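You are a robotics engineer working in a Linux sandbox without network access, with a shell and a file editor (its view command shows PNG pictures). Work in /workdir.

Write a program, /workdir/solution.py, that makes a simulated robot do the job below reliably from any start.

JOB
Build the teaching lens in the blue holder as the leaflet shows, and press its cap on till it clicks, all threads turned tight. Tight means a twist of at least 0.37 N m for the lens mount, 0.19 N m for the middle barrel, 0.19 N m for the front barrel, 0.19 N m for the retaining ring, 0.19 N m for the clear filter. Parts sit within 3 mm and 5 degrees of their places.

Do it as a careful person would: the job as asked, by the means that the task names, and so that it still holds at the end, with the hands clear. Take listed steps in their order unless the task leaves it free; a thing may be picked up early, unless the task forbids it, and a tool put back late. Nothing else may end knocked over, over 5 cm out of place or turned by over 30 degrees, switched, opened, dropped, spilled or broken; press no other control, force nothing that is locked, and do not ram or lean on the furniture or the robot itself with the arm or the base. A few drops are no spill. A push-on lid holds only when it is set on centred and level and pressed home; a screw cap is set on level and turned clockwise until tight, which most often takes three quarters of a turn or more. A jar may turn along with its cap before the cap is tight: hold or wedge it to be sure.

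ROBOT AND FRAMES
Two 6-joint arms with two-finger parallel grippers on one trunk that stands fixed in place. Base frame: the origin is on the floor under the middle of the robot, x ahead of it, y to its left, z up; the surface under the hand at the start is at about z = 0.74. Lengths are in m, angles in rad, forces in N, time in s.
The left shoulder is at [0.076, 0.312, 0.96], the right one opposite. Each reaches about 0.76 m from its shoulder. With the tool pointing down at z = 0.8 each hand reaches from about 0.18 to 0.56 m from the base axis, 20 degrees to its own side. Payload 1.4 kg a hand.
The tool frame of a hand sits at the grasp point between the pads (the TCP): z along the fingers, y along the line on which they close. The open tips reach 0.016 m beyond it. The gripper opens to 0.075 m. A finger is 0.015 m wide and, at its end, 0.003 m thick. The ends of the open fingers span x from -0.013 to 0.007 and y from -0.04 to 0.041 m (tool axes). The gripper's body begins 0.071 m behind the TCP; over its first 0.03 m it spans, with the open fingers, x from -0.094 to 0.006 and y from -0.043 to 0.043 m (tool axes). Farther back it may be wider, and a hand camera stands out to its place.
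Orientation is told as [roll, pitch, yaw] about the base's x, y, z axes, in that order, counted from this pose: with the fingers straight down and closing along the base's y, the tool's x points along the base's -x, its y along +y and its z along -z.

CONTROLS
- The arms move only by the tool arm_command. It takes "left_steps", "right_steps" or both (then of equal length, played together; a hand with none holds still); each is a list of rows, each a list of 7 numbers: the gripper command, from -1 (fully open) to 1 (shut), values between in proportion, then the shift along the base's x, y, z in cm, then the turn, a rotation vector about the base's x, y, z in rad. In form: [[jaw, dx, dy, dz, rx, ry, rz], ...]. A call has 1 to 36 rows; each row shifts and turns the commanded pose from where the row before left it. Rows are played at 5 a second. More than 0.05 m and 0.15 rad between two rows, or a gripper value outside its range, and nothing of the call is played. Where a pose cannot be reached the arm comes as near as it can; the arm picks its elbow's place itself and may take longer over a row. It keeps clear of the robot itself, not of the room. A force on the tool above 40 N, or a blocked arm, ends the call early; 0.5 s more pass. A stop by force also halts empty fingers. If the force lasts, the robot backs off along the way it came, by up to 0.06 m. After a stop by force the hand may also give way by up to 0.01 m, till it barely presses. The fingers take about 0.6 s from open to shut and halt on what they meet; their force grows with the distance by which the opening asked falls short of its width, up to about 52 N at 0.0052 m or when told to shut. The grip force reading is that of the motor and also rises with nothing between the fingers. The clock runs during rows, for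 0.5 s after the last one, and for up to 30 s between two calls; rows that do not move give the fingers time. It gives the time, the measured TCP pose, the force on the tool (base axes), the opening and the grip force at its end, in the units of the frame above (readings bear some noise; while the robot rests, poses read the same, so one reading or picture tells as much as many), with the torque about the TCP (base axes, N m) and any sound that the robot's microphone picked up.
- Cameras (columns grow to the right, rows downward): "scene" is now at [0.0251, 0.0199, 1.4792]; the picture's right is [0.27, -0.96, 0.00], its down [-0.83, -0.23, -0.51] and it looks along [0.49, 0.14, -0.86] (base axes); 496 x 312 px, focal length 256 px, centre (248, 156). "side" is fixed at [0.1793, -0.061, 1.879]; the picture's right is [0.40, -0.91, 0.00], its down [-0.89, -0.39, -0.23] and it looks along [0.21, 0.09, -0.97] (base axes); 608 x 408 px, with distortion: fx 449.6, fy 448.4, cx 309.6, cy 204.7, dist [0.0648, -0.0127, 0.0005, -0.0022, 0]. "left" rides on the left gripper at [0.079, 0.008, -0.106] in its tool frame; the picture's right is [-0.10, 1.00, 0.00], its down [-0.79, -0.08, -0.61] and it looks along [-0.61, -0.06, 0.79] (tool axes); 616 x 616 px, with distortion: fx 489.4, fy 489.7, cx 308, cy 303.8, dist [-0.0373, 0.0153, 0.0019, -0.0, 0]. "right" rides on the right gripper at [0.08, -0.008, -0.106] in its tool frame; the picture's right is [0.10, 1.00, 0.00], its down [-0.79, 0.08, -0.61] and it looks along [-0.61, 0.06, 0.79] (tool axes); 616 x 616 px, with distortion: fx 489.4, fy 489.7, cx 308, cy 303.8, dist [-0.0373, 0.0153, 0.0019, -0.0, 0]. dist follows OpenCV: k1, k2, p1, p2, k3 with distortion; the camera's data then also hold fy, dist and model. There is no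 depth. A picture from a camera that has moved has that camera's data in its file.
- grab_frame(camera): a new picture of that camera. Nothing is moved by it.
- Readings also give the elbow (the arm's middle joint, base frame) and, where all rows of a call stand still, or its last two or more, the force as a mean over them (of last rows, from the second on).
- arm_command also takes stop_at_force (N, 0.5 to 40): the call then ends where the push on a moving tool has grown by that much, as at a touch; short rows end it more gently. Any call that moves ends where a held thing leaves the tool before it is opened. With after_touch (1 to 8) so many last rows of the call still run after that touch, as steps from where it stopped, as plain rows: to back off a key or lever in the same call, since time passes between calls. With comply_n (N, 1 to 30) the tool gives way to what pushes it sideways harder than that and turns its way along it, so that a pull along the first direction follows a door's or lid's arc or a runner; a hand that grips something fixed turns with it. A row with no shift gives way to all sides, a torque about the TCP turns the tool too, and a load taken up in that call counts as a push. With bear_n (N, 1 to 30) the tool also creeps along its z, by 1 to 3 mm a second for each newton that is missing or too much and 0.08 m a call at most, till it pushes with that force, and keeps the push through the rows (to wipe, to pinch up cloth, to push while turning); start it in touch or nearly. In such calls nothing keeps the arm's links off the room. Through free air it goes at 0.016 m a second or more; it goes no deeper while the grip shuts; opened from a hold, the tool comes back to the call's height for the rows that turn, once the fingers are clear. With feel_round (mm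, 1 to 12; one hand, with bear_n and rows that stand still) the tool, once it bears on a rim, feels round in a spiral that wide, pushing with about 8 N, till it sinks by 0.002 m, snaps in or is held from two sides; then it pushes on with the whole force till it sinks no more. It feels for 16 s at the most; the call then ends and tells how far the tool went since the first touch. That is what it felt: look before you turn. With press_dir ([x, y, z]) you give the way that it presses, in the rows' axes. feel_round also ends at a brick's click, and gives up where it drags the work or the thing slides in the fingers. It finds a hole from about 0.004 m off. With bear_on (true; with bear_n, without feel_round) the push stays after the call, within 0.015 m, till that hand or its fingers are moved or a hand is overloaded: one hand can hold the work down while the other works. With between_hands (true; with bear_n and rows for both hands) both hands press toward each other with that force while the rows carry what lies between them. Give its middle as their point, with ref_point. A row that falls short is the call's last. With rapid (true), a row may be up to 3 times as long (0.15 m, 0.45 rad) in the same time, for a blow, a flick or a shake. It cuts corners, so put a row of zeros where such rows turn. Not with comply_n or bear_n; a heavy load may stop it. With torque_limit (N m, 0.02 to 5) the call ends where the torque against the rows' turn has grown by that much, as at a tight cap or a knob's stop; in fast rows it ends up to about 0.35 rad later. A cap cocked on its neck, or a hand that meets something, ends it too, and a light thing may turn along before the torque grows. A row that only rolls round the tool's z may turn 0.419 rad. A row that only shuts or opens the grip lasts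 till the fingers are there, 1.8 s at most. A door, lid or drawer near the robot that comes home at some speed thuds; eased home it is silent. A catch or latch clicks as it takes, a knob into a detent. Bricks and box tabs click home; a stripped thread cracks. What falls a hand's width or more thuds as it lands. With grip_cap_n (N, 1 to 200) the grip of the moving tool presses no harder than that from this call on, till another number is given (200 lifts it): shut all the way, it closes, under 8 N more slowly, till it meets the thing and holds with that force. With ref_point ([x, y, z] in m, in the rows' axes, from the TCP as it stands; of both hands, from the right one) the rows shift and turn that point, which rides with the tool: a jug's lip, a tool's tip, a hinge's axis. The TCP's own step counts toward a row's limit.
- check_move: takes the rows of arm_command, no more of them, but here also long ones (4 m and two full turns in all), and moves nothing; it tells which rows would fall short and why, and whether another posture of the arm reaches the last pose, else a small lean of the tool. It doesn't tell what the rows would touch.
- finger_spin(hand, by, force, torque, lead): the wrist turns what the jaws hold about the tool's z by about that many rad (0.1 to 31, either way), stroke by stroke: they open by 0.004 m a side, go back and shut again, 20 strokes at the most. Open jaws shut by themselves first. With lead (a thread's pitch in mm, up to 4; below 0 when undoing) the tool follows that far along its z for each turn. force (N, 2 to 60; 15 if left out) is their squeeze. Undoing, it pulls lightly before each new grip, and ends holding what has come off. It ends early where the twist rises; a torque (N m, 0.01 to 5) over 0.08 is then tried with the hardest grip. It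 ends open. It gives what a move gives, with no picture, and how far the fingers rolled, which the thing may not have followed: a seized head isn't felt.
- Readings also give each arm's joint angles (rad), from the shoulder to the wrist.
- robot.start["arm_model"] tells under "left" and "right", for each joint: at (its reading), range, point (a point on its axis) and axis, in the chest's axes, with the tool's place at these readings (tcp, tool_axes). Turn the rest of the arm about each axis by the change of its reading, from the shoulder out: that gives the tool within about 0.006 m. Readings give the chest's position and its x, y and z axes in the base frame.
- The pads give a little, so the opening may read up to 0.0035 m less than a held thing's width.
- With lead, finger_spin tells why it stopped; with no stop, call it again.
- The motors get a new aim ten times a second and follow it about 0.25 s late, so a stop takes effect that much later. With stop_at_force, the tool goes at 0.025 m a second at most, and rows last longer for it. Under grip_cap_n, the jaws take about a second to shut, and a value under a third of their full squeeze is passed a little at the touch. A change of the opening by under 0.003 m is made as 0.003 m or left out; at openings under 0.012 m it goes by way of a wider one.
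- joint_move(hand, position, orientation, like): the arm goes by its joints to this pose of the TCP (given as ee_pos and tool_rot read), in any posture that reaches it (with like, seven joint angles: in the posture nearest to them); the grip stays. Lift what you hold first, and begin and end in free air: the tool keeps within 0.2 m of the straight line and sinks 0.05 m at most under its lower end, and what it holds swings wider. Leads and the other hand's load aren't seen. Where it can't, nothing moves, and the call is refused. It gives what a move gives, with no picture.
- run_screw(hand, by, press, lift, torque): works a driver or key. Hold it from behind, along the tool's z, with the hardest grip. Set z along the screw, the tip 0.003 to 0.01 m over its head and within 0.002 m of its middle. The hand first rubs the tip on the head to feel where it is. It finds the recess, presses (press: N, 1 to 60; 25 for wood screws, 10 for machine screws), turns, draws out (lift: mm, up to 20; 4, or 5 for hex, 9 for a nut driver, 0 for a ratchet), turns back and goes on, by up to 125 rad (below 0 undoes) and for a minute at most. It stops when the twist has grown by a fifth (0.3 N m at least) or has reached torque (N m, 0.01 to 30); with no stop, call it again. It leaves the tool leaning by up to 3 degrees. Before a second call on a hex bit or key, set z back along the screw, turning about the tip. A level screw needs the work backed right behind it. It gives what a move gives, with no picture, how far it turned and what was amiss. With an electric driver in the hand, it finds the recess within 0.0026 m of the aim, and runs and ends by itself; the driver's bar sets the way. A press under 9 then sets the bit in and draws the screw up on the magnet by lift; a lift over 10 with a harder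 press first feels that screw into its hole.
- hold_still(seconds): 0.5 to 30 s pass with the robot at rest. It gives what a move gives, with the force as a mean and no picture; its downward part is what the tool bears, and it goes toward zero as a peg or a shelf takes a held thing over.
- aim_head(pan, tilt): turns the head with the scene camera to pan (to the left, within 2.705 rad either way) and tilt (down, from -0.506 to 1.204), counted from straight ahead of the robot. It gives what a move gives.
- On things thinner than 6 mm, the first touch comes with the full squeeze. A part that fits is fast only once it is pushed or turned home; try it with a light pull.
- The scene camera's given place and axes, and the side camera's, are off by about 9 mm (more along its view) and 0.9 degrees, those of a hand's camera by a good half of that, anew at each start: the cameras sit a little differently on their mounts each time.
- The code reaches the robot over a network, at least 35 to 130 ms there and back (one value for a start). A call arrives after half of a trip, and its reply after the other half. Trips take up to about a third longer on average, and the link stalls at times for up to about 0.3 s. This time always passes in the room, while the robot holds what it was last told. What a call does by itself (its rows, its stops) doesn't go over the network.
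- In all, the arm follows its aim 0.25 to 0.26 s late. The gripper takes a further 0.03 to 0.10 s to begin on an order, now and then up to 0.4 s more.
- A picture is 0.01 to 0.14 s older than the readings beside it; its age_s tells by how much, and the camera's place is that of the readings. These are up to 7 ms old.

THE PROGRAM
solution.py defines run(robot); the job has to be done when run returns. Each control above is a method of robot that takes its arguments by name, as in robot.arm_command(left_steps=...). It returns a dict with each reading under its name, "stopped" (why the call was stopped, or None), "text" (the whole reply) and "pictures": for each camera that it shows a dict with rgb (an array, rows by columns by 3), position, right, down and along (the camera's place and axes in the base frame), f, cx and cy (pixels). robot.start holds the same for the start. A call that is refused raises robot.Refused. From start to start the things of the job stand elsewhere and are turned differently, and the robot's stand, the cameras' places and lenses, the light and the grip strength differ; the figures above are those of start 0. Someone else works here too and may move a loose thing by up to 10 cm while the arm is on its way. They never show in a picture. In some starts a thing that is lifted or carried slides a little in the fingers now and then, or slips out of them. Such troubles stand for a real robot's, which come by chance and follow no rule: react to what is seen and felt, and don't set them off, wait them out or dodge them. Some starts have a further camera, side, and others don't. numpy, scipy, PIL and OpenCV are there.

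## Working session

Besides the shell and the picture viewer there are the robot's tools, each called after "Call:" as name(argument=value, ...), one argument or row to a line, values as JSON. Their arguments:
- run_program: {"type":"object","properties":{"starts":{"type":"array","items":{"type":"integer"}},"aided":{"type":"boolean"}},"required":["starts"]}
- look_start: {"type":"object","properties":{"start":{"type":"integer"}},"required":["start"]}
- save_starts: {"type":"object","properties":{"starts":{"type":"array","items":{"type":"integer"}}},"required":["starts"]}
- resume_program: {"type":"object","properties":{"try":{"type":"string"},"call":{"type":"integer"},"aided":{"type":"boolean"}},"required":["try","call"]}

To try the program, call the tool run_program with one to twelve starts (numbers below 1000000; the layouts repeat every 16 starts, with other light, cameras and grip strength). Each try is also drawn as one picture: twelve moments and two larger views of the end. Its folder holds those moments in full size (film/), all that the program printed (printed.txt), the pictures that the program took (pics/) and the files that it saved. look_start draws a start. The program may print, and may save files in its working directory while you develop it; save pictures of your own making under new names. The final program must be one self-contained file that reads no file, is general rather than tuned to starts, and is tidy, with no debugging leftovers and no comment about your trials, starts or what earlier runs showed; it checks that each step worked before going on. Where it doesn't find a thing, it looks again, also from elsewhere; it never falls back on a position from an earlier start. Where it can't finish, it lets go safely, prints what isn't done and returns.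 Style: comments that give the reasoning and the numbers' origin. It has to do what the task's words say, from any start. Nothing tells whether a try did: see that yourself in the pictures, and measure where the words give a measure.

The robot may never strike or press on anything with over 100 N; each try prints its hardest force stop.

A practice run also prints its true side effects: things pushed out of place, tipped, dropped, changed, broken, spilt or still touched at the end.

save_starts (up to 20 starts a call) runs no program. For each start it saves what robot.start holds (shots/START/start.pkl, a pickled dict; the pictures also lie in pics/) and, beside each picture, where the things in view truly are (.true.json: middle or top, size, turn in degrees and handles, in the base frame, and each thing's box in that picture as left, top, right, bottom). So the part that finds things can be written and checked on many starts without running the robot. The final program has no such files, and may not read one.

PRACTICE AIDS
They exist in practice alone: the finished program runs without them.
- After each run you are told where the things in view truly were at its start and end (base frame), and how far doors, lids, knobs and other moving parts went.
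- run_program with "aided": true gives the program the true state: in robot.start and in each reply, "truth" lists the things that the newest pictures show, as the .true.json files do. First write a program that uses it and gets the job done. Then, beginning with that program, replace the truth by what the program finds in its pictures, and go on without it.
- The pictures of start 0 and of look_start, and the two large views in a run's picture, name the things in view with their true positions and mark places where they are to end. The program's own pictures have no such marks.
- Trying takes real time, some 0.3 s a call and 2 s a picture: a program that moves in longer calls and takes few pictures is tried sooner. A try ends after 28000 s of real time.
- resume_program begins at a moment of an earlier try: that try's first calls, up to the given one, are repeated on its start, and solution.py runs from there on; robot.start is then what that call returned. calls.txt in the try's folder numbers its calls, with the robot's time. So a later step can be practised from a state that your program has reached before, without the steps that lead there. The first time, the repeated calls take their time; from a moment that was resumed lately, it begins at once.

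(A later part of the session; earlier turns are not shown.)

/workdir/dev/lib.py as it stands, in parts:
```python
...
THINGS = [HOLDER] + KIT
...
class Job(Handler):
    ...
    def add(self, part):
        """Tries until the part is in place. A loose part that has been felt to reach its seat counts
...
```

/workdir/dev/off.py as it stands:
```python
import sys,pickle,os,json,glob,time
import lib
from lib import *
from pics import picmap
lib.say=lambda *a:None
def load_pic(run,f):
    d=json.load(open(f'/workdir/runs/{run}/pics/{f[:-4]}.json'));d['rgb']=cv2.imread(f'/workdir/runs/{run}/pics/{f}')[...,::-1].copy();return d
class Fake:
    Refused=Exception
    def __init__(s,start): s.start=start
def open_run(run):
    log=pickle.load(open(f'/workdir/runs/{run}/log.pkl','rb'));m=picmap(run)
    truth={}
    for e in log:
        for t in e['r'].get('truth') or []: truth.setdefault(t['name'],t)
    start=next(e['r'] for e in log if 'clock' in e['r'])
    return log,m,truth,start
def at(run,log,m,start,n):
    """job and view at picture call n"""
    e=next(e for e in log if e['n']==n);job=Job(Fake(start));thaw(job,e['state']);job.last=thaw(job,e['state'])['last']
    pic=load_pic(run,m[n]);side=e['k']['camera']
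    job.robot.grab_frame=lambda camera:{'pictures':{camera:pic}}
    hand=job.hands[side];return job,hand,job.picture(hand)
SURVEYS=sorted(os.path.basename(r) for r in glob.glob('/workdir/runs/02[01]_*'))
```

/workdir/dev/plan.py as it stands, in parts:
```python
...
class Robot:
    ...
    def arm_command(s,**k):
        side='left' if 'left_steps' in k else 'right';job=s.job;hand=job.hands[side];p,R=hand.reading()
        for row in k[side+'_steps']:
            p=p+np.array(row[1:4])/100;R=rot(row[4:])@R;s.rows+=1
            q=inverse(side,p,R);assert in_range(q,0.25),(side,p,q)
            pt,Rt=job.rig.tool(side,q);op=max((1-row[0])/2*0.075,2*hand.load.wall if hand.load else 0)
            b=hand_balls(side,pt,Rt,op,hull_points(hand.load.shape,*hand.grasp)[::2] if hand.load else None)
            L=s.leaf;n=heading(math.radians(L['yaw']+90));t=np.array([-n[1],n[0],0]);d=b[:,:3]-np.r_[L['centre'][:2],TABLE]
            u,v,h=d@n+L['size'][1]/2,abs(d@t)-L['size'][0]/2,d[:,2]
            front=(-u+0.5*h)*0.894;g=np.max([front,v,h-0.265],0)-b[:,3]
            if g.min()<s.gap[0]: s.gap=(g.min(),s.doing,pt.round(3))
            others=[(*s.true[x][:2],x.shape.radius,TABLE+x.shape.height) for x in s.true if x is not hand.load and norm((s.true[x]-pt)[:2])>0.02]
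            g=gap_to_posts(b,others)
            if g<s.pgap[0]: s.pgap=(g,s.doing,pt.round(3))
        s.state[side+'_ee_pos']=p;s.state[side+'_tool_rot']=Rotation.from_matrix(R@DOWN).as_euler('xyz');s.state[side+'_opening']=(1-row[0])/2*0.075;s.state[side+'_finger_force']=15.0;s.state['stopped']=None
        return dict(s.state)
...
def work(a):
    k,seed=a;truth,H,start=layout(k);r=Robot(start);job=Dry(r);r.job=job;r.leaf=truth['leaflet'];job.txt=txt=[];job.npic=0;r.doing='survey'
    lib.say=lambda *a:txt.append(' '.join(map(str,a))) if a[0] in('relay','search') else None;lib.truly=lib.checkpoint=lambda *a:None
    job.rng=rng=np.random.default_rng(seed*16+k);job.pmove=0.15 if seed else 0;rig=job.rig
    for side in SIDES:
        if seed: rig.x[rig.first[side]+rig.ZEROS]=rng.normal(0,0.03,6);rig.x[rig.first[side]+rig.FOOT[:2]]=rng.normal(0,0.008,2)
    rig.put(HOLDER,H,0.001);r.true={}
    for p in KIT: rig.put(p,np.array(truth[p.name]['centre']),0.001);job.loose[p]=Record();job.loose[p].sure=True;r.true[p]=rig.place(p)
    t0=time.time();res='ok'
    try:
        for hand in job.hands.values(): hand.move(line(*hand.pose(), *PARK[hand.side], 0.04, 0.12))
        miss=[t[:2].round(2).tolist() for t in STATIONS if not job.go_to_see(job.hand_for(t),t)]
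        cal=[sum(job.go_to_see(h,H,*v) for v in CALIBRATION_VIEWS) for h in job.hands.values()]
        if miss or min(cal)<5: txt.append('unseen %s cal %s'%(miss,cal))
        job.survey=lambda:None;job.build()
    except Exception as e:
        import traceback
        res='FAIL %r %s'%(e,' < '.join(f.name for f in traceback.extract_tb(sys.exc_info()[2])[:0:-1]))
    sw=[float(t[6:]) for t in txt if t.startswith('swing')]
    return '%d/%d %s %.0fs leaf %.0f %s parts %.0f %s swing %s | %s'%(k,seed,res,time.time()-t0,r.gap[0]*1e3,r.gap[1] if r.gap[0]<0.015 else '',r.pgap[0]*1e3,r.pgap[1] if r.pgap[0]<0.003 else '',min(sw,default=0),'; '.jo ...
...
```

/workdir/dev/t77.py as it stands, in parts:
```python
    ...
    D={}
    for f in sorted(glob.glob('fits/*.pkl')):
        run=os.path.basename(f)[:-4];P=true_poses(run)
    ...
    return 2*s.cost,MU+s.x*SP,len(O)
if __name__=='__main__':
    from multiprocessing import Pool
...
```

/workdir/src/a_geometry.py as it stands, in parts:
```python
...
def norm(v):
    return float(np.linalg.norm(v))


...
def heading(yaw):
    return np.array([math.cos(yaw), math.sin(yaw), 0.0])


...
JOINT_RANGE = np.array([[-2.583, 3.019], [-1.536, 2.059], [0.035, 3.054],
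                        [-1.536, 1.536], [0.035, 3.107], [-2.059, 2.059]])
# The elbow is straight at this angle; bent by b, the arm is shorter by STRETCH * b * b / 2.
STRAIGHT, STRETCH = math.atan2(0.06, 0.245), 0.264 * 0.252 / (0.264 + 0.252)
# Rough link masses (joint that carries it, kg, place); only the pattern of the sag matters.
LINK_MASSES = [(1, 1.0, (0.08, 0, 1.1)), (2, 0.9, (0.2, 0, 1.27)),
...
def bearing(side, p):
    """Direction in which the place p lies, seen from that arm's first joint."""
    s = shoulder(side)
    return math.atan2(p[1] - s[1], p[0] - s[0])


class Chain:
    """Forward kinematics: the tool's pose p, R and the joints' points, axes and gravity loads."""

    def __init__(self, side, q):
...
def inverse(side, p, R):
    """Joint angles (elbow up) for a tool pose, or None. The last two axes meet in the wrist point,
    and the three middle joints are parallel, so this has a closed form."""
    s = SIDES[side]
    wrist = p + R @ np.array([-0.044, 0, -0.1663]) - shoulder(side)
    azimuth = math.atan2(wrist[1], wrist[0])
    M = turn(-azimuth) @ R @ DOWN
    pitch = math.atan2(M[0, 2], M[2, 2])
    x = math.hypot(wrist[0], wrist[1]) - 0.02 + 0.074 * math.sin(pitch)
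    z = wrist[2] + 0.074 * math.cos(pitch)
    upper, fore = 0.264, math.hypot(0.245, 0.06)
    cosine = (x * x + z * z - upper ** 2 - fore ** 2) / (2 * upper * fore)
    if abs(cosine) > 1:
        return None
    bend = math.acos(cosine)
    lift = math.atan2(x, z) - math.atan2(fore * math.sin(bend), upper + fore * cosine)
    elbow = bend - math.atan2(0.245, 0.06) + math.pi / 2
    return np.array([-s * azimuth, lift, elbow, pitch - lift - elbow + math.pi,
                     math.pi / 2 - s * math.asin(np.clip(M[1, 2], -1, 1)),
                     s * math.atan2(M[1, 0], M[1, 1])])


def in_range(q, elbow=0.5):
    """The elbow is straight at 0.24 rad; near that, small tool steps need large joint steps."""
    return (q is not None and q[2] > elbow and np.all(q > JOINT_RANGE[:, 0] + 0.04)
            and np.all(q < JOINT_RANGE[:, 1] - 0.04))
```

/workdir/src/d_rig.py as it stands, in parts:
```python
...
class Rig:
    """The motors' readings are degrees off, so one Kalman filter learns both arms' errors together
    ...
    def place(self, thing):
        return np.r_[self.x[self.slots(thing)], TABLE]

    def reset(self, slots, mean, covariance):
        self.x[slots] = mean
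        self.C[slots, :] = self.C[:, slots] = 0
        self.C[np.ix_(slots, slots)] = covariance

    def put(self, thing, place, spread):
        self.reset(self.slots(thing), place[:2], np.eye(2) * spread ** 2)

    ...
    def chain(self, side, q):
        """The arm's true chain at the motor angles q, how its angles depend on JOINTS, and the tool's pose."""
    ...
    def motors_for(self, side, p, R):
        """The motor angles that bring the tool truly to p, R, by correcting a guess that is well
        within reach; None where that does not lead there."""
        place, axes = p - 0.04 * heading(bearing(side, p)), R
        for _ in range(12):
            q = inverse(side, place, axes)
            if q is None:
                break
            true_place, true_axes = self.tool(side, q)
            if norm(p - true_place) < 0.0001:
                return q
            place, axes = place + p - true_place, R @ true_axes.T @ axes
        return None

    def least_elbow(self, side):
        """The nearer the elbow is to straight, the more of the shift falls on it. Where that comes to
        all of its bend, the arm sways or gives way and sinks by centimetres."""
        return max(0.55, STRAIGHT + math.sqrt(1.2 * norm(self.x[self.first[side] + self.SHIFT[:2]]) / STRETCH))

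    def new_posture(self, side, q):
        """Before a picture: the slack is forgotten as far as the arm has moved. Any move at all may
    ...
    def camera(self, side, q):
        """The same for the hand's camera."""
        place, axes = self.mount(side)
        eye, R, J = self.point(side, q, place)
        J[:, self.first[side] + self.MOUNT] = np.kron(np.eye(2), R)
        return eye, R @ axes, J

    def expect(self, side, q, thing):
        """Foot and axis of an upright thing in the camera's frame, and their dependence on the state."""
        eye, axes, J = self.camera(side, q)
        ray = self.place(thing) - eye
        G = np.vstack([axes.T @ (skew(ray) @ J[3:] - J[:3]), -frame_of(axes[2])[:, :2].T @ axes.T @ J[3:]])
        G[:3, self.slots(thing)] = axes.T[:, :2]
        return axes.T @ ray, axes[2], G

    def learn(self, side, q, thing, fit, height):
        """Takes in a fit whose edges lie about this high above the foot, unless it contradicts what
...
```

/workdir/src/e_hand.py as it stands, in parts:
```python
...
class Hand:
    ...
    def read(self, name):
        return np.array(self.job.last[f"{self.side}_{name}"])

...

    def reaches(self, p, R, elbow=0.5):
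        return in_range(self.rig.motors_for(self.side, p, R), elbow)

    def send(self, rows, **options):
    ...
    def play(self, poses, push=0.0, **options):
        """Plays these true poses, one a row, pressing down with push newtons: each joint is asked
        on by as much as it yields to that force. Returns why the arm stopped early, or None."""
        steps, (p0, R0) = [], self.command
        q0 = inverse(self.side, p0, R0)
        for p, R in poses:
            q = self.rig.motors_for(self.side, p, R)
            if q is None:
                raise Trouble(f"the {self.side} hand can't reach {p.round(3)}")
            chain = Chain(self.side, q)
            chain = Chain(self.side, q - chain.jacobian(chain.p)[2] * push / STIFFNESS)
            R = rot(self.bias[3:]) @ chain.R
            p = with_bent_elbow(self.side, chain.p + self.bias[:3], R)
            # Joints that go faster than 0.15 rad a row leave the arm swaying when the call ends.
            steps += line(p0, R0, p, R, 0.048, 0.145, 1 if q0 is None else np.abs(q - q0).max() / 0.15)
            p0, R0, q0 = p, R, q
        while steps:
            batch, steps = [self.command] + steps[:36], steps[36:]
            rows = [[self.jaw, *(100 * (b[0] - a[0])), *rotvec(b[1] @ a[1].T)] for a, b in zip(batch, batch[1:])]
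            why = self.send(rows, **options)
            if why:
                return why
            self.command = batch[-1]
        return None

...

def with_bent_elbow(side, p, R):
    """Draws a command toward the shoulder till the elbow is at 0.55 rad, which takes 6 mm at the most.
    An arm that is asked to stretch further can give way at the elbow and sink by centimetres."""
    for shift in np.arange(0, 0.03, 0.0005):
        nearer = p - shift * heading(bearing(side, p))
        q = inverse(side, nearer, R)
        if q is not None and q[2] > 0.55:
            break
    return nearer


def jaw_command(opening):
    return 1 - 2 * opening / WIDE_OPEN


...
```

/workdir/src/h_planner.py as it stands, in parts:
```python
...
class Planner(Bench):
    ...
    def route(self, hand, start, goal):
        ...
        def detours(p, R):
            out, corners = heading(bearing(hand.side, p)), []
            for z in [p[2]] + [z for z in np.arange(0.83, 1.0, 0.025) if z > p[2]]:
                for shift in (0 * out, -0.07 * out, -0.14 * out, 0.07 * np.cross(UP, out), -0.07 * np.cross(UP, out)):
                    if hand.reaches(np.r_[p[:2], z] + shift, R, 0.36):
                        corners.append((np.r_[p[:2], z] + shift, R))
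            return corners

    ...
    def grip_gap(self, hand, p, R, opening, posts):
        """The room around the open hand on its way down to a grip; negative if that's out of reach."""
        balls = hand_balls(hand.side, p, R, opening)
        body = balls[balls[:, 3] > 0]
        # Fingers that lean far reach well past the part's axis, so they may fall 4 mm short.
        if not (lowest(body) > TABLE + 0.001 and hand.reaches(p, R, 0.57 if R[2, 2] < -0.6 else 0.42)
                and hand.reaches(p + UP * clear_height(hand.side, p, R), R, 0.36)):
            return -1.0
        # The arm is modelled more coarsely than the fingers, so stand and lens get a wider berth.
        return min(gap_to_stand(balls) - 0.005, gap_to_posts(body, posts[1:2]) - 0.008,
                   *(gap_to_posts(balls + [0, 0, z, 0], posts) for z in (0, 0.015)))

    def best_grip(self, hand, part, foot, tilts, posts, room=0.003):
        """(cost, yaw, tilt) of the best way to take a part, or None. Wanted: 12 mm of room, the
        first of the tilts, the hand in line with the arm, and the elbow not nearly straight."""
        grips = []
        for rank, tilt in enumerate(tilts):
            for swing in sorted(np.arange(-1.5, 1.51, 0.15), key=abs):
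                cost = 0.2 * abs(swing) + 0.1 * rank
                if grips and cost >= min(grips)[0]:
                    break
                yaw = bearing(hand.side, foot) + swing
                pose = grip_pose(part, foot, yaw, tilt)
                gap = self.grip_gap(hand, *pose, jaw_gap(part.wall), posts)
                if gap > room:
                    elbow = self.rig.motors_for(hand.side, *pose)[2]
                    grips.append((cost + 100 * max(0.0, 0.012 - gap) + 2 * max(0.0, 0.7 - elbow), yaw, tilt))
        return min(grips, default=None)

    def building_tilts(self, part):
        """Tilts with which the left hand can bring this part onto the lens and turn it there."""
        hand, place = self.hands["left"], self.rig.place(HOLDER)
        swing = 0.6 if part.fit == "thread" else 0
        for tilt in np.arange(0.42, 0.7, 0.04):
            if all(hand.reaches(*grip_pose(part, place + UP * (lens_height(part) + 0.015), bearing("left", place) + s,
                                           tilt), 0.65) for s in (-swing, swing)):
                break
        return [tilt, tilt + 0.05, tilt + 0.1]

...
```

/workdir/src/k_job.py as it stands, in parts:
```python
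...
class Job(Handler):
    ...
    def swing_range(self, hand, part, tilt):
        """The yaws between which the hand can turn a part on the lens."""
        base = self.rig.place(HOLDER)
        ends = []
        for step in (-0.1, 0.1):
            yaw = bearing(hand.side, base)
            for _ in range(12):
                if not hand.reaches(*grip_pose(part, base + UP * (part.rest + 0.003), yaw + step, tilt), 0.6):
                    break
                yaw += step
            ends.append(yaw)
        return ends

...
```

```bash
cd /workdir && cat old/src_2015/[a-z]_*.py dev/devtools.py > dev/libold.py && cat > dev/replay.py <<'EOF'
# replays cached fits through a Rig: prediction errors before each picture, rejections, absolute errors
import sys,pickle,glob,os,importlib,types
import numpy as np
def work(a):
    name,f,mod=a;L=importlib.import_module(name);exec(mod,L.__dict__);norm=L.norm
    mounts,rows,H=pickle.load(open(f,'rb'));rig=L.Rig();last={};out=[];got=set()
    for r in rows:
        side,q=r['side'],r['q']
        if side not in got: got.add(side);rig.reset(rig.first[side]+rig.MOUNT,*mounts[side]);count=0
        rig.new_posture(side,q);first=True;count+=1
        for g in sorted(r['fits'],key=lambda g:norm(g['foot'])):
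            thing=L.THINGS[g['i']];true=np.array(H if g['i']==0 else g['true'] or g['est'][:2])
            if g['i'] and (g['true'] is None or norm(true-g['est'][:2])>0.035): continue
            eye,axes,_=rig.camera(side,q);new=thing not in last or norm(last[thing]-true)>0.0012
            if new: rig.put(thing,eye+axes@g['foot'],0.02);last[thing]=true
            foot,axis,G=rig.expect(side,q,thing);d=axes@(g['foot']+g['axis']*g['h']-foot-axis*g['h'])
            fit=types.SimpleNamespace(foot=g['foot'],axis=g['axis'],information=g['info'])
            ok=rig.learn(side,q,thing,fit,g['h'])
            foot,axis,G=rig.expect(side,q,thing);d2=axes@(g['foot']+g['axis']*g['h']-foot-axis*g['h'])
            out.append((r['n'],side=='left',g['i'],first and not new and count>5,ok,g['score'],norm(g['foot']),*d,*d2,*(rig.place(thing)[:2]-true),q[2]))
            first=first and new
    return np.array(out,float),rig.x
if __name__=='__main__':
    from multiprocessing import Pool
    files=sorted(glob.glob('fits/*.pkl'))
    for spec in sys.argv[1:]:
        name,_,mod=spec.partition(':')
        R=Pool(2).map(work,[(name,f,mod) for f in files],1);A=np.vstack([r[0] for r in R])
        pickle.dump(dict(zip(files,R)),open('replay_%s.pkl'%name,'wb'))
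        s=(A[:,3]>0)&(A[:,6]<0.22);e=np.linalg.norm(A[s,7:10],axis=1)*1e3;near=A[:,6]<0.16;e2=np.linalg.norm(A[near,10:13],axis=1)*1e3
        print(spec,'\n  n',len(A),'rejected',int((A[:,4]==0).sum()),'good&near',int(((A[:,4]==0)&(A[:,5]>0.6)&(A[:,6]<0.25)).sum()),'| predicted',np.percentile(e,[50,90,99,99.9,100]).round(2),'| after',np.percentile(e2,[50,90,99,99.9,100]).round(2),'| abs',np.percentile(np.linalg.norm(A[:,13:15],axis=1)*1e3,[50,90,99]).round(1),flush=True)
EOF
cd dev; export OMP_NUM_THREADS=1 OPENBLAS_NUM_THREADS=1; time python3 replay.py libold lib
```

```text
libold 
  n 4925 rejected 81 good&near 30 | predicted [ 0.92  2.09  7.53  9.71 10.87] | after [0.17 1.   8.21 9.23 9.27] | abs [ 4.5  8.3 15.4]
lib 
  n 4925 rejected 38 good&near 2 | predicted [0.91 1.72 2.91 4.04 4.55] | after [0.15 0.66 1.63 1.85 1.89] | abs [1.3 2.4 4.3]
real	0m11.528s
user	0m21.211s
sys	0m0.167s
```

```bash
cd /workdir/dev; export OMP_NUM_THREADS=1 OPENBLAS_NUM_THREADS=1; python3 - <<'EOF'
import pickle,numpy as np
np.set_printoptions(precision=2,suppress=True,linewidth=200)
R=pickle.load(open('replay_lib.pkl','rb'))
for f,(A,x) in R.items():
    for r in A[A[:,4]==0]: print(f[5:-4],int(r[0]),'L' if r[1] else 'R',int(r[2]),'score %.2f dist %.2f'%(r[5],r[6]),r[7:10]*1e3,'elbow %.2f'%r[15])
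for f,(A,x) in R.items(): print(f[5:-4],int(f[14:-4])%16,x[12:15]*1e3,x[40:43]*1e3)
EOF
```

```text
033_start121 37 L 11 score 0.47 dist 0.33 [ 0.05 -0.13 18.18] elbow 0.90
033_start121 546 L 0 score 0.55 dist 0.27 [ 3.36 -1.89 -1.76] elbow 1.93
033_start125 700 L 11 score 0.72 dist 0.44 [ 13.8    5.56 -15.73] elbow 1.11
033_start128 50 L 11 score 0.60 dist 0.40 [ 11.33   3.45 -24.98] elbow 1.05
033_start128 63 R 12 score 0.67 dist 0.27 [-9.59 -8.16  9.25] elbow 0.95
033_start128 63 R 0 score 0.65 dist 0.28 [-6.39 -2.21  2.19] elbow 0.95
033_start131 77 R 11 score 0.61 dist 0.41 [  8.06   9.02 -14.46] elbow 1.08
033_start134 32 L 11 score 0.52 dist 0.39 [-0.12  0.2  23.27] elbow 1.55
033_start136 561 R 8 score 0.75 dist 0.29 [2.34 3.52 0.87] elbow 1.58
033_start136 567 R 6 score 0.44 dist 0.28 [-2.94 -3.   -6.93] elbow 1.06
033_start136 601 L 11 score 0.41 dist 0.30 [-2.52 -5.69 -2.25] elbow 0.92
033_start136 637 R 8 score 0.75 dist 0.29 [1.3  3.65 1.06] elbow 1.56
033_start136 643 R 6 score 0.43 dist 0.28 [-1.23 -2.6  -7.47] elbow 1.05
033_start143 103 L 11 score 0.55 dist 0.34 [-3.62 10.89 12.97] elbow 0.71
043_start122 41 L 11 score 0.63 dist 0.35 [ 10.26   0.1  -10.71] elbow 0.71
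043_start136 62 R 11 score 0.66 dist 0.41 [ 7.82 -0.51 -0.91] elbow 0.76
043_start136 71 R 11 score 0.63 dist 0.36 [ 5.06 -3.5   1.89] elbow 0.77
043_start136 153 L 11 score 0.67 dist 0.31 [ 6.86 -1.26  0.31] elbow 1.46
043_start136 159 L 11 score 0.66 dist 0.29 [ 6.6  -2.05  0.48] elbow 1.48
043_start136 183 L 11 score 0.71 dist 0.29 [ 7.75 -1.08 -0.46] elbow 1.51
043_start136 186 L 11 score 0.63 dist 0.34 [ 8.49 -1.21 -0.45] elbow 2.12
043_start136 319 L 11 score 0.66 dist 0.32 [ 7.24  0.48 -0.89] elbow 1.42
043_start136 324 L 11 score 0.68 dist 0.31 [ 7.18 -0.55 -0.58] elbow 1.42
043_start136 406 L 11 score 0.75 dist 0.31 [ 6.5  -0.54 -0.48] elbow 1.46
043_start136 531 L 11 score 0.62 dist 0.27 [ 6.01 -0.53  0.18] elbow 1.68
043_start136 544 L 11 score 0.68 dist 0.28 [ 7.67 -1.19 -0.7 ] elbow 1.70
043_start136 603 L 11 score 0.67 dist 0.34 [ 6.32 -0.56 -0.05] elbow 1.30
043_start136 724 L 11 score 0.71 dist 0.32 [ 5.87  0.14 -1.32] elbow 1.33
043_start136 797 L 11 score 0.63 dist 0.36 [ 13.89   6.36 -11.06] elbow 1.30
043_start146 285 L 12 score 0.64 dist 0.20 [-6.79 -1.48  4.98] elbow 2.22
043_start147 65 R 11 score 0.60 dist 0.36 [ 12.8   -1.12 -12.19] elbow 0.70
043_start147 283 L 12 score 0.67 dist 0.39 [-7.51 16.95  5.89] elbow 1.19
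043_start148 63 R 0 score 0.65 dist 0.28 [-6.19  3.59 -3.7 ] elbow 0.57
043_start148 228 L 12 score 0.68 dist 0.25 [-2.28 -0.76  0.42] elbow 1.49
043_start155 576 L 6 score 0.60 dist 0.31 [  8.87  -9.53 -31.28] elbow 0.68
043_start155 594 L 6 score 0.56 dist 0.26 [-7.02  2.01 11.16] elbow 1.12
043_start155 597 L 6 score 0.58 dist 0.30 [  1.87 -15.46 -28.42] elbow 1.10
043_start155 606 L 6 score 0.58 dist 0.30 [ 14.13  -6.12 -28.2 ] elbow 1.11
033_start121 9 [-15.42   2.99  -1.25] [12.52  1.48 -2.77]
033_start125 13 [-6.76 -0.12 -2.15] [-7.35  1.52 -2.36]
033_start128 0 [12.87 -0.77 -2.97] [-7.59 -0.25 -2.73]
033_start129 1 [-2.81 -0.11 -1.66] [-3.33 -0.85 -1.96]
033_start130 2 [15.07  2.71 -2.25] [-4.64  0.72 -1.72]
033_start131 3 [ 1.41  3.92 -5.1 ] [15.95  1.49 -7.77]
033_start134 6 [-2.15 -2.4  -2.07] [ 7.11 -1.41 -2.95]
033_start136 8 [ 6.96 -2.21 -2.85] [15.55 -2.86 -3.14]
033_start137 9 [-15.92   2.83  -1.29] [12.39  1.   -2.61]
033_start138 10 [-4.87  1.64 -1.8 ] [ 4.91  4.47 -3.44]
033_start141 13 [-6.44  0.63 -1.56] [-6.97  1.3  -1.81]
033_start143 15 [-4.63 -1.42 -2.93] [16.62  0.68 -4.43]
043_start121 9 [-15.05   3.58  -1.47] [11.24  2.57 -2.6 ]
043_start122 10 [-5.13  1.33 -2.15] [ 5.5   4.03 -2.92]
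043_start125 13 [-6.14 -1.62 -3.8 ] [-7.4   0.63 -1.88]
043_start130 2 [15.62  1.74 -2.72] [-3.86  0.13 -2.21]
043_start136 8 [ 7.03 -1.62 -1.91] [14.97 -2.77 -4.15]
043_start141 13 [-5.78  1.88 -1.72] [-7.99  0.61  7.44]
043_start143 15 [-5.19 -0.91 -2.37] [16.01  0.16 -4.51]
043_start146 2 [16.38  1.79 -2.67] [-2.3   0.73 -2.48]
043_start147 3 [ 2.07  4.7  -4.66] [14.94  2.34 -6.92]
043_start148 4 [ 6.23 -1.91 -2.27] [-18.08  -5.33   0.7 ]
043_start153 9 [-14.25   4.09  -0.9 ] [11.35  1.12 -2.99]
043_start155 11 [12.74  1.03 -4.28] [23.11  6.37 -4.52]
```

```bash
cd /workdir && python3 - <<'EOF'
def sub(f,a,b,n=1):
    s=open('src/'+f).read(); assert s.count(a)==n,(f,a,s.count(a)); open('src/'+f,'w').write(s.replace(a,b))
sub('a_geometry.py','''def in_range(q, elbow=0.5):
    """The elbow is straight at 0.24 rad; near that, small tool steps need large joint steps."""
    return (q is not None and q[2] > elbow and np.all(q > JOINT_RANGE[:, 0] + 0.04)
            and np.all(q < JOINT_RANGE[:, 1] - 0.04))
''','''def in_range(q):
    return q is not None and np.all(q > JOINT_RANGE[:, 0] + 0.04) and np.all(q < JOINT_RANGE[:, 1] - 0.04)
''')
sub('a_geometry.py','''    return math.atan2(p[1] - s[1], p[0] - s[0])
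''','''    return math.atan2(p[1] - s[1], p[0] - s[0])


def outward(side, p):
    return heading(bearing(side, p))
''')
sub('a_geometry.py','''    upper, fore = 0.264, math.hypot(0.245, 0.06)
    cosine = (x * x + z * z - upper ** 2 - fore ** 2) / (2 * upper * fore)
''','''    cosine = (x * x + z * z - UPPER_ARM ** 2 - FOREARM ** 2) / (2 * UPPER_ARM * FOREARM)
''')
sub('a_geometry.py','''math.atan2(fore * math.sin(bend), upper + fore * cosine)
    elbow = bend - math.atan2(0.245, 0.06) + math.pi / 2
''','''math.atan2(FOREARM * math.sin(bend), UPPER_ARM + FOREARM * cosine)
    elbow = STRAIGHT + bend
''')
sub('a_geometry.py','''# The elbow is straight at this angle; bent by b, the arm is shorter by STRETCH * b * b / 2.
STRAIGHT, STRETCH = math.atan2(0.06, 0.245), 0.264 * 0.252 / (0.264 + 0.252)
''','''UPPER_ARM, FOREARM = 0.264, math.hypot(0.245, 0.06)
STRAIGHT = math.atan2(0.06, 0.245)  # the elbow's angle with the arm at full stretch
''')
sub('d_rig.py','p - 0.04 * heading(bearing(side, p)), R','p - 0.04 * outward(side, p), R')
sub('d_rig.py','''    def least_elbow(self, side):
        """The nearer the elbow is to straight, the more of the shift falls on it. Where that comes to
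        all of its bend, the arm sways or gives way and sinks by centimetres."""
        return max(0.55, STRAIGHT + math.sqrt(1.2 * norm(self.x[self.first[side] + self.SHIFT[:2]]) / STRETCH))
''','''    def least_elbow(self, side, p):
        """The straighter the elbow, the more of the shift falls on it: shift / (bend * half a link).
        Where that comes to as much as the bend itself, the arm sways, or gives way and sinks."""
        shift = abs(self.x[self.first[side] + self.SHIFT] @ outward(side, p))
        return STRAIGHT + max(0.31, 1.1 * math.sqrt(shift / (UPPER_ARM / 2)))
''')
sub('e_hand.py','''    def reaches(self, p, R, elbow=0.5):
        return in_range(self.rig.motors_for(self.side, p, R), elbow)
''','''    def reaches(self, p, R, spare=0.004):
        return in_range(self.rig.motors_for(self.side, p + spare * outward(self.side, p), R))

    def with_bent_elbow(self, p, R):
        """Draws a command toward the shoulder till the elbow is safely bent: 6 mm at the most."""
        for shift in np.arange(0, 0.03, 0.0005):
            nearer = p - shift * outward(self.side, p)
            q = inverse(self.side, nearer, R)
            if q is not None and q[2] > self.rig.least_elbow(self.side, p):
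                break
        return nearer
''')
sub('e_hand.py','with_bent_elbow(self.side, chain.p','self.with_bent_elbow(chain.p')
s=open('src/e_hand.py').read();a=s.index('def with_bent_elbow(side');b=s.index('def jaw_command');open('src/e_hand.py','w').write(s[:a]+s[b:])
sub('h_planner.py','out, corners = heading(bearing(hand.side, p)), []','out, corners = outward(hand.side, p), []')
sub('h_planner.py','R, 0.36)','R, 0.001)',3)
sub('h_planner.py','0.57 if R[2, 2] < -0.6 else 0.42','0.007 if R[2, 2] < -0.6 else 0.002')
sub('h_planner.py','tilt), 0.65)','tilt), 0.011)')
sub('h_planner.py','''                    elbow = self.rig.motors_for(hand.side, *pose)[2]
                    grips.append((cost + 100 * max(0.0, 0.012 - gap) + 2 * max(0.0, 0.7 - elbow), yaw, tilt))
''','''                    bend = self.rig.motors_for(hand.side, *pose)[2] - self.rig.least_elbow(hand.side, foot)
                    grips.append((cost + 100 * max(0.0, 0.012 - gap) + 2 * max(0.0, 0.2 - bend), yaw, tilt))
''')
sub('k_job.py','tilt), 0.6):','tilt), 0.008):')
EOF
grep -n "heading(bearing" src/*.py; ./build.sh dev/res.py dev/main.py; cd dev; python3 - <<'EOF'
import re
s=open('plan.py').read()
s=s.replace("assert in_range(q,0.25),(side,p,q)","assert in_range(q),(side,p,q)")
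s=s.replace("""        if seed: rig.x[rig.first[side]+rig.ZEROS]=rng.normal(0,0.03,6);rig.x[rig.first[side]+rig.FOOT[:2]]=rng.normal(0,0.008,2)
""","""        own=[x for f,(A,x) in CAL.items() if int(f[14:-4])%16==k];sl=rig.first[side]+np.arange(22)
        if own and not os.environ.get('RAND'): rig.x[sl]=own[seed%len(own)][sl]
        else: rig.x[sl]=rng.multivariate_normal(rig.x[sl],rig.C[np.ix_(sl,sl)]*0.4)
""")
s=s.replace("HOLD={}","HOLD={};CAL=pickle.load(open('replay_lib.pkl','rb'))")
open('plan.py','w').write(s)
EOF
export OMP_NUM_THREADS=1 OPENBLAS_NUM_THREADS=1; time python3 plan.py "range(16)" "[0]"
```

```text
src/a_geometry.py:94:    return heading(bearing(side, p))
0/0 ok 22s leaf 57  parts 17  swing 2.4 | 3
1/0 ok 20s leaf 32  parts 21  swing 2.4 | 3
2/0 ok 20s leaf 26  parts 14  swing 2.4 | 3
3/0 ok 20s leaf 73  parts 19  swing 1.6 | 4
4/0 ok 22s leaf 93  parts 18  swing 2.4 | 4
5/0 ok 21s leaf 33  parts 15  swing 2.4 | 5
6/0 ok 22s leaf 42  parts 17  swing 2.4 | 4
7/0 ok 21s leaf 29  parts 20  swing 2.4 | 3
8/0 ok 19s leaf 23  parts 16  swing 2.4 | 3
9/0 ok 19s leaf 40  parts 17  swing 2.3 | 5
10/0 ok 20s leaf 64  parts 14  swing 2.4 | 4
11/0 ok 21s leaf 32  parts 20  swing 2.4 | 4
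12/0 ok 22s leaf 54  parts 15  swing 2.4 | 4
13/0 ok 22s leaf 62  parts 14  swing 2.4 | 4
14/0 ok 20s leaf 88  parts 14  swing 2.4 | 3
15/0 ok 21s leaf 35  parts 6  swing 1.6 | 6
real	2m48.022s
user	5m30.783s
sys	0m0.103s
```

```bash
cd /workdir/dev; cat t73.py; export OMP_NUM_THREADS=1 OPENBLAS_NUM_THREADS=1; cd ..; ./show.py 043_start148 335 420 -v | cut -c1-200 | head -150
```

```text
from off import *
import glob,re,collections
tips=collections.defaultdict(list); low=collections.Counter(); tot=collections.Counter(); rubs=collections.defaultdict(list)
for d in sorted(glob.glob('/workdir/runs/03[1-3]_*/say.txt')+glob.glob('/workdir/runs/043_*/say.txt')):
    L=open(d).read().split('\n'); part=None; turned=None; run=d.split('/')[3]; nr=0
    for l in L:
        m=re.match(r'== CHECKPOINT \d+ (hover|built) (.*)',l)
        if m:
            p=next(k for k in KIT if k.name==m.group(2))
            if m.group(1)=='hover':
                if part is not p: nr=0
                part=p; turned=None
            else:
                rubs[p.name].append((nr,run)); part=None
        if part and turned is None and re.match(r'#\d+ t=\d+ l rows 10 ',l): nr+=1
        m=re.match(r'    turned (\S+)',l)
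        if m: turned=float(m.group(1))
        m=re.match(r'#(\d+) t=\d+ l rows 1 p \[\s*(\S+)\s+(\S+)\s+(\S+?)\s*\].* op (\S+) (\S+)',l)
        if m and part and turned is not None and float(m.group(6))>25:
            done=np.clip(turned/(part.turns*2*math.pi),0,1); foot=part.rest+done*(part.seat-part.rest)
            z=grip_pose(part,np.array([0,0,TABLE+foot]),0,0.42)[0][2]
            tips[part.name].append((round((float(m.group(4))-z)*1e3,1),run,m.group(1),m.group(5)))
for k,v in tips.items():
    a=np.array([x[0] for x in v]); print(k,len(a),'mean %.1f sd %.1f'%(a.mean(),a.std()),'n<-2:',(a<-2).sum(),'n>2:',(a>2).sum(),sorted(v)[:3],max(v))
for k,v in rubs.items(): print(k,len(v),[(n,r[:3]+r[9:]) for n,r in v if n])
043_start148 
#335 l 1 p [ 0.4314 -0.1663 0.7733] yaw -0.90 F [0.48,-0.64,0.38] Tz -0.01 op 0.0488 10.2 
#336 l 4 p [ 0.4297 -0.165 0.8203] yaw -0.90 F [-0.1,0.3,-1.1] Tz -0.03 op 0.0488 9.8 
#338 |load middle barrel (0.54,1,[0.9,-0.0,-0.7],[0.1,0.4,-0.1])
#339 l 19 p [0.5123 0.1506 0.8424] yaw 0.28 F [2.05,-0.78,-1.14] Tz -0.01 op 0.0488 9.7 
#340 l 1 p [0.5126 0.1493 0.8436] yaw 0.28 F [0.08,0.37,-1.08] Tz -0.01 op 0.0482 47.8 
#342 |load middle barrel (0.54,1,[0.0,-0.0,-0.0],[0.1,-0.1,-0.0]) |seen holder (0.63 0.68,[0.8,0.5,0.1]) |held [-4.5 2. 70.2] |TRUTH middle barrel [0.517,0.142,0.831] foot [0.81,0.851] yaw -12.0 tilt 
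#343 l 2 p [0.5139 0.1491 0.8417] yaw 0.28 F [0.0,-0.2,-0.7] Tz 0.0 op 0.0482 47.6 
#344 l 2 p [0.5139 0.1491 0.8417] yaw 0.28 F [0.11,-0.09,-0.76] Tz 0.02 op 0.0482 47.4 
#345 l 2 p [0.5136 0.1482 0.8385] yaw 0.28 F [-1.2,0.5,-0.4] Tz -0.07 op 0.0482 48.2 
#346 l 2 p [0.5158 0.1471 0.8394] yaw 0.28 F [-0.1,1.0,-1.2] Tz 0.02 op 0.0482 48.0 
#348 |load middle barrel (0.53,1,[0.1,-0.0,-0.1],[-0.0,0.1,0.0]) |seen holder (0.63 0.67,[-0.5,-0.2,-0.4]) |held [-0.7 1.3 67. ] |TRUTH middle barrel [0.521,0.142,0.827] foot [0.807,0.847] yaw -12.0 t
#349 l 2 p [0.5182 0.1468 0.8355] yaw 0.28 F [0.4,0.1,-0.9] Tz -0.04 op 0.0482 47.7  |foot [ 1.7 0.1 62.9]
#350 l 2 p [0.5169 0.1471 0.8306] yaw 0.28 F [-0.4,-0.3,-1.5] Tz -0.04 op 0.0482 47.7  |foot [ 0.5 -0.3 58. ]
#351 l 2 p [0.5182 0.1466 0.8279] yaw 0.28 F [-0.4,0.0,2.0] Tz -0.01 op 0.0482 47.4  |foot [ 2.1 -0.5 55.6]
#352 l 2 p [0.5183 0.1466 0.8279] yaw 0.28 F [-0.6,-0.5,2.8] Tz 0.01 op 0.0482 47.6  |foot [ 2.1 -0.6 55.6]
#353 l 2 p [0.5181 0.1472 0.8282] yaw 0.29 F [1.0,0.3,3.1] Tz 0.03 op 0.0482 47.9  |foot [ 2. -0.2 55.4]
#354 l 2 p [0.5178 0.147 0.8273] yaw 0.28 F [-0.4,-0.8,2.7] Tz -0.01 op 0.0482 48.3  |foot [ 1.8 -0.7 55. ]
#355 l 2 p [0.5178 0.1463 0.8278] yaw 0.28 F [0.1,0.1,3.5] Tz -0.01 op 0.0482 47.8  |foot [ 1.7 -0.8 54.8]
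#356 l 10 p [0.5183 0.1469 0.828 ] yaw 0.28 F [-1.0,0.2,2.2] Tz -0.01 op 0.0482 47.4  |foot [ 2.2 -0.2 54.9]
#357 l 2 p [0.5185 0.1462 0.8282] yaw 0.28 F [-0.2,0.1,1.7] Tz -0.05 op 0.0482 47.8  |foot [ 2.4 -0.5 55.4]
#358 l 2 p [0.5177 0.1465 0.8273] yaw 0.28 F [0.5,0.3,3.4] Tz 0.01 op 0.0482 47.8  |foot [ 2.1 -0.6 55.2]
#359 l 2 p [0.5181 0.1462 0.8275] yaw 0.28 F [0.0,0.6,2.9] Tz -0.02 op 0.0482 47.6  |foot [ 2. -1. 55.1]
#360 l 2 p [0.5182 0.1473 0.8273] yaw 0.28 F [-2.0,1.4,5.1] Tz 0.01 op 0.0482 47.7  |foot [ 2.2 -0.3 54.7]
#361 l 10 p [0.519 0.1478 0.8276] yaw 0.29 F [-0.7,-0.1,3.0] Tz 0.03 op 0.0482 47.6  |foot [ 2.8 1. 54.9]
#362 l 2 p [0.5185 0.1469 0.8281] yaw 0.29 F [0.0,-0.6,2.0] Tz -0.01 op 0.0482 48.3  |foot [ 2.5 -0.2 55.5]
#363 l 2 p [0.5181 0.1479 0.827 ] yaw 0.29 F [-2.0,0.9,2.5] Tz -0.01 op 0.0482 48.4  |foot [ 2.6 0.7 55.2]
#364 l 2 p [0.5182 0.147 0.8279] yaw 0.29 F [-0.2,-0.4,2.7] Tz 0.01 op 0.0482 47.8  |foot [ 2.3 -0.2 55. ]
#365 l 2 p [0.5182 0.1474 0.8272] yaw 0.28 F [-0.4,-0.6,3.6] Tz 0.01 op 0.0482 48.3  |foot [ 2.2 0.2 54.7]
#366 l 10 p [0.5193 0.1476 0.8274] yaw 0.28 F [-0.4,0.6,4.4] Tz 0.0 op 0.0482 47.8  |foot [ 3. 0.6 54.9]
#367 l 2 p [0.5194 0.1475 0.8286] yaw 0.28 F [2.5,-0.5,1.7] Tz 0.03 op 0.0482 47.6  |foot [ 3.6 0.7 55.9]
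#368 l 2 p [0.5181 0.147 0.8274] yaw 0.28 F [1.1,0.0,3.4] Tz -0.03 op 0.0482 47.4  |foot [ 2.5 -0.8 55.3]
#369 l 2 p [0.5182 0.1459 0.8275] yaw 0.28 F [0.3,-0.4,3.4] Tz -0.02 op 0.0482 47.8  |foot [ 2.5 -0.8 55.1]
#370 l 2 p [0.5187 0.1467 0.8279] yaw 0.28 F [-0.5,1.4,2.6] Tz 0.02 op 0.0482 47.9  |foot [ 2.4 -0.5 54.7]
#372 |load middle barrel (0.55,1,[-0.0,0.0,0.1],[-0.0,0.1,0.0]) |seen holder (0.61 0.64,[0.2,-1.3,-0.5]) |held [ 3.1 -0.5 55.8] |TRUTH middle barrel [0.524,0.14,0.816] foot [0.795,0.837] yaw -12.0 til
#373 l 3 p [0.5134 0.1491 0.8328] yaw 0.28 F [-1.6,0.6,-1.9] Tz 0.01 op 0.0482 48.0 
#374 l 2 p [0.5136 0.149 0.8337] yaw 0.28 F [-0.27,-0.08,-1.29] Tz -0.01 op 0.0482 47.6 
#375 l 2 p [0.515 0.1467 0.8403] yaw 0.28 F [0.9,-0.1,-1.3] Tz 0.0 op 0.0482 47.7 
#376 l 2 p [0.5153 0.1476 0.8405] yaw 0.28 F [0.2,-0.7,-1.5] Tz 0.02 op 0.0482 47.9 
#378 |load middle barrel (0.53,1,[0.0,0.0,0.0],[-0.0,0.0,0.0]) |seen holder (0.64 0.67,[0.7,1.4,0.2]) |held [-1.7 -0.7 67.2] |TRUTH middle barrel [0.52,0.14,0.827] foot [0.807,0.848] yaw -12.0 tilt 0
#379 l 2 p [0.5145 0.1472 0.8392] yaw 0.28 F [0.7,-0.1,-1.6] Tz 0.02 op 0.0482 48.0 
#380 l 2 p [0.5163 0.1465 0.8427] yaw 0.28 F [0.5,0.7,-2.2] Tz 0.02 op 0.0482 48.0 
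#381 l 2 p [0.516 0.1466 0.8418] yaw 0.28 F [-0.5,0.7,-1.8] Tz 0.02 op 0.0482 48.1 
#383 |load middle barrel (0.52,1,[-0.2,-0.0,0.1],[0.0,-0.1,-0.0]) |seen holder (0.63 0.68,[0.7,0.3,0.5]) |held [ 0.1 -0.7 69.2] |TRUTH middle barrel [0.521,0.139,0.83] foot [0.809,0.85] yaw -12.0 tilt
#384 l 2 p [0.5181 0.1474 0.8376] yaw 0.28 F [0.9,-0.2,0.1] Tz 0.0 op 0.0482 48.0  |foot [ 2.3 -0.3 64.7]
#385 l 2 p [0.5155 0.1475 0.8307] yaw 0.28 F [-1.3,-0.3,-0.8] Tz 0.0 op 0.0482 47.1  |foot [ 0. 0.3 58.8]
#386 l 2 p [0.5174 0.1468 0.8282] yaw 0.28 F [-0.6,-0.6,1.3] Tz 0.01 op 0.0482 48.0  |foot [ 1.4 -0.4 55.3]
#387 l 2 p [0.5172 0.1469 0.8277] yaw 0.28 F [-0.7,0.2,4.2] Tz 0.04 op 0.0482 47.6  |foot [ 1.5 -0.6 55.1]
#388 l 2 p [0.5168 0.146 0.828 ] yaw 0.28 F [3.2,-2.1,2.7] Tz 0.0 op 0.0482 47.7  |foot [ 1.2 -0.9 55.1]
#389 l 2 p [0.5171 0.1459 0.8277] yaw 0.28 F [-0.5,0.2,2.3] Tz -0.04 op 0.0482 47.5  |foot [ 1. -1. 54.3]
#390 l 2 p [0.5176 0.1468 0.8281] yaw 0.28 F [-1.8,-0.3,2.3] Tz 0.02 op 0.0482 47.9  |foot [ 1.6 -0.4 54.9]
#391 l 2 p [0.5169 0.147 0.8271] yaw 0.28 F [-0.8,0.0,1.8] Tz 0.03 op 0.0482 48.0  |foot [ 1.2 -0.5 54.6]
#392 l 2 p [0.5166 0.1461 0.8271] yaw 0.28 F [-0.4,0.5,3.7] Tz -0.02 op 0.0482 47.8  |foot [ 1. -0.8 54.5]
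#393 l 2 p [0.5167 0.146 0.8275] yaw 0.28 F [-1.0,1.2,3.3] Tz 0.03 op 0.0482 47.8  |foot [ 0.5 -0.8 54.2]
#394 l 10 p [0.5166 0.1461 0.827 ] yaw 0.28 F [-1.6,0.6,4.0] Tz 0.01 op 0.0482 47.8  |foot [ 1.3 -0.7 54.6]
#395 l 2 p [0.5176 0.1471 0.8276] yaw 0.28 F [-1.6,0.5,2.2] Tz -0.02 op 0.0482 48.0  |foot [ 1.7 -0.4 55. ]
#396 l 2 p [0.517 0.1471 0.8276] yaw 0.28 F [0.4,-0.3,3.7] Tz 0.04 op 0.0482 47.9  |foot [ 1.5 -0.6 54.9]
#397 l 2 p [0.517 0.147 0.8272] yaw 0.28 F [-0.2,0.1,3.2] Tz -0.02 op 0.0482 47.7  |foot [ 1.3 -0.6 54.7]
#398 l 2 p [0.5167 0.1461 0.8276] yaw 0.28 F [-0.6,0.6,3.3] Tz 0.02 op 0.0482 47.6  |foot [ 1. -0.8 54.5]
#399 l 10 p [0.5177 0.1471 0.8274] yaw 0.28 F [-1.4,-0.8,3.2] Tz 0.0 op 0.0482 48.1  |foot [ 1.4 -0.5 54.5]
#400 l 2 p [0.5173 0.1464 0.8276] yaw 0.28 F [-1.3,0.4,3.0] Tz 0.04 op 0.0482 47.6  |foot [ 1.7 -0.8 55. ]
#401 l 2 p [0.5164 0.1458 0.827 ] yaw 0.28 F [0.0,0.5,1.8] Tz 0.03 op 0.0482 47.7  |foot [ 0.9 -1.3 54.8]
#402 l 2 p [0.5167 0.1467 0.827 ] yaw 0.28 F [0.0,-1.0,2.9] Tz 0.01 op 0.0482 47.6  |foot [ 1.2 -0.7 54.5]
#403 l 2 p [0.5171 0.1465 0.8273] yaw 0.28 F [-0.9,-0.2,4.6] Tz 0.0 op 0.0482 47.9  |foot [ 1.1 -0.9 54.2]
#404 l 10 p [0.518 0.1474 0.8271] yaw 0.28 F [-1.8,1.2,4.8] Tz 0.0 op 0.0482 47.9  |foot [ 2.1 0.1 54.3]
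#405 l 2 p [0.518 0.1467 0.8283] yaw 0.28 F [-0.4,-0.4,3.6] Tz 0.02 op 0.0482 47.5  |foot [ 2.5 -0.4 55.2]
#406 l 2 p [0.5174 0.1468 0.8277] yaw 0.28 F [-0.3,0.7,2.4] Tz -0.05 op 0.0482 47.6  |foot [ 2. -0.5 54.7]
#407 l 2 p [0.5175 0.1464 0.8277] yaw 0.28 F [0.4,-0.3,3.9] Tz -0.01 op 0.0482 47.7  |foot [ 2. -0.3 54.5]
#408 l 2 p [0.517 0.146 0.8272] yaw 0.28 F [-0.4,0.3,3.0] Tz -0.02 op 0.0482 47.7  |foot [ 1.6 -1. 54.2]
#410 |load middle barrel (0.56,1,[0.3,0.1,-0.3],[-0.1,0.3,0.0]) |seen holder (0.60 0.64,[-0.7,-1.7,-0.6]) |held [ 1.9 -0.2 55.7] |TRUTH middle barrel [0.523,0.14,0.816] foot [0.795,0.837] yaw -12.0 ti
#411 l 3 p [0.5119 0.1493 0.8338] yaw 0.28 F [0.6,-0.2,-1.5] Tz 0.0 op 0.0482 48.1 
#412 l 2 p [0.5121 0.1492 0.8347] yaw 0.28 F [0.09,0.21,-1.0] Tz 0.0 op 0.0482 48.1 
#413 l 2 p [0.5156 0.1475 0.8395] yaw 0.28 F [0.5,1.4,-1.4] Tz -0.01 op 0.0482 47.8 
#414 l 2 p [0.5169 0.1475 0.8418] yaw 0.28 F [1.4,-0.5,-0.7] Tz -0.02 op 0.0482 47.3 
#416 |load middle barrel (0.53,1,[-0.2,-0.1,0.2],[0.0,-0.0,-0.0]) |seen holder (0.62 0.68,[0.1,1.3,-0.3]) |held [ 0.2 0.2 68.3] |TRUTH middle barrel [0.522,0.14,0.828] foot [0.808,0.849] yaw -12.0 til
#417 l 2 p [0.5185 0.1461 0.8361] yaw 0.28 F [-0.9,0.4,-1.1] Tz 0.0 op 0.0482 48.1  |foot [ 2.7 -1.3 63.2]
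#418 l 2 p [0.5164 0.146 0.8304] yaw 0.28 F [0.4,0.1,-0.3] Tz 0.01 op 0.0482 47.8  |foot [ 0.3 -1.1 57.6]
#419 l 2 p [0.5178 0.147 0.8283] yaw 0.28 F [-0.7,0.5,2.2] Tz 0.02 op 0.0482 47.6  |foot [ 1.8 -0.5 55.3]
#420 l 2 p [0.5175 0.1466 0.8285] yaw 0.28 F [-0.2,-0.6,3.4] Tz -0.02 op 0.0482 48.0  |foot [ 1.9 -0.6 55.4]
```

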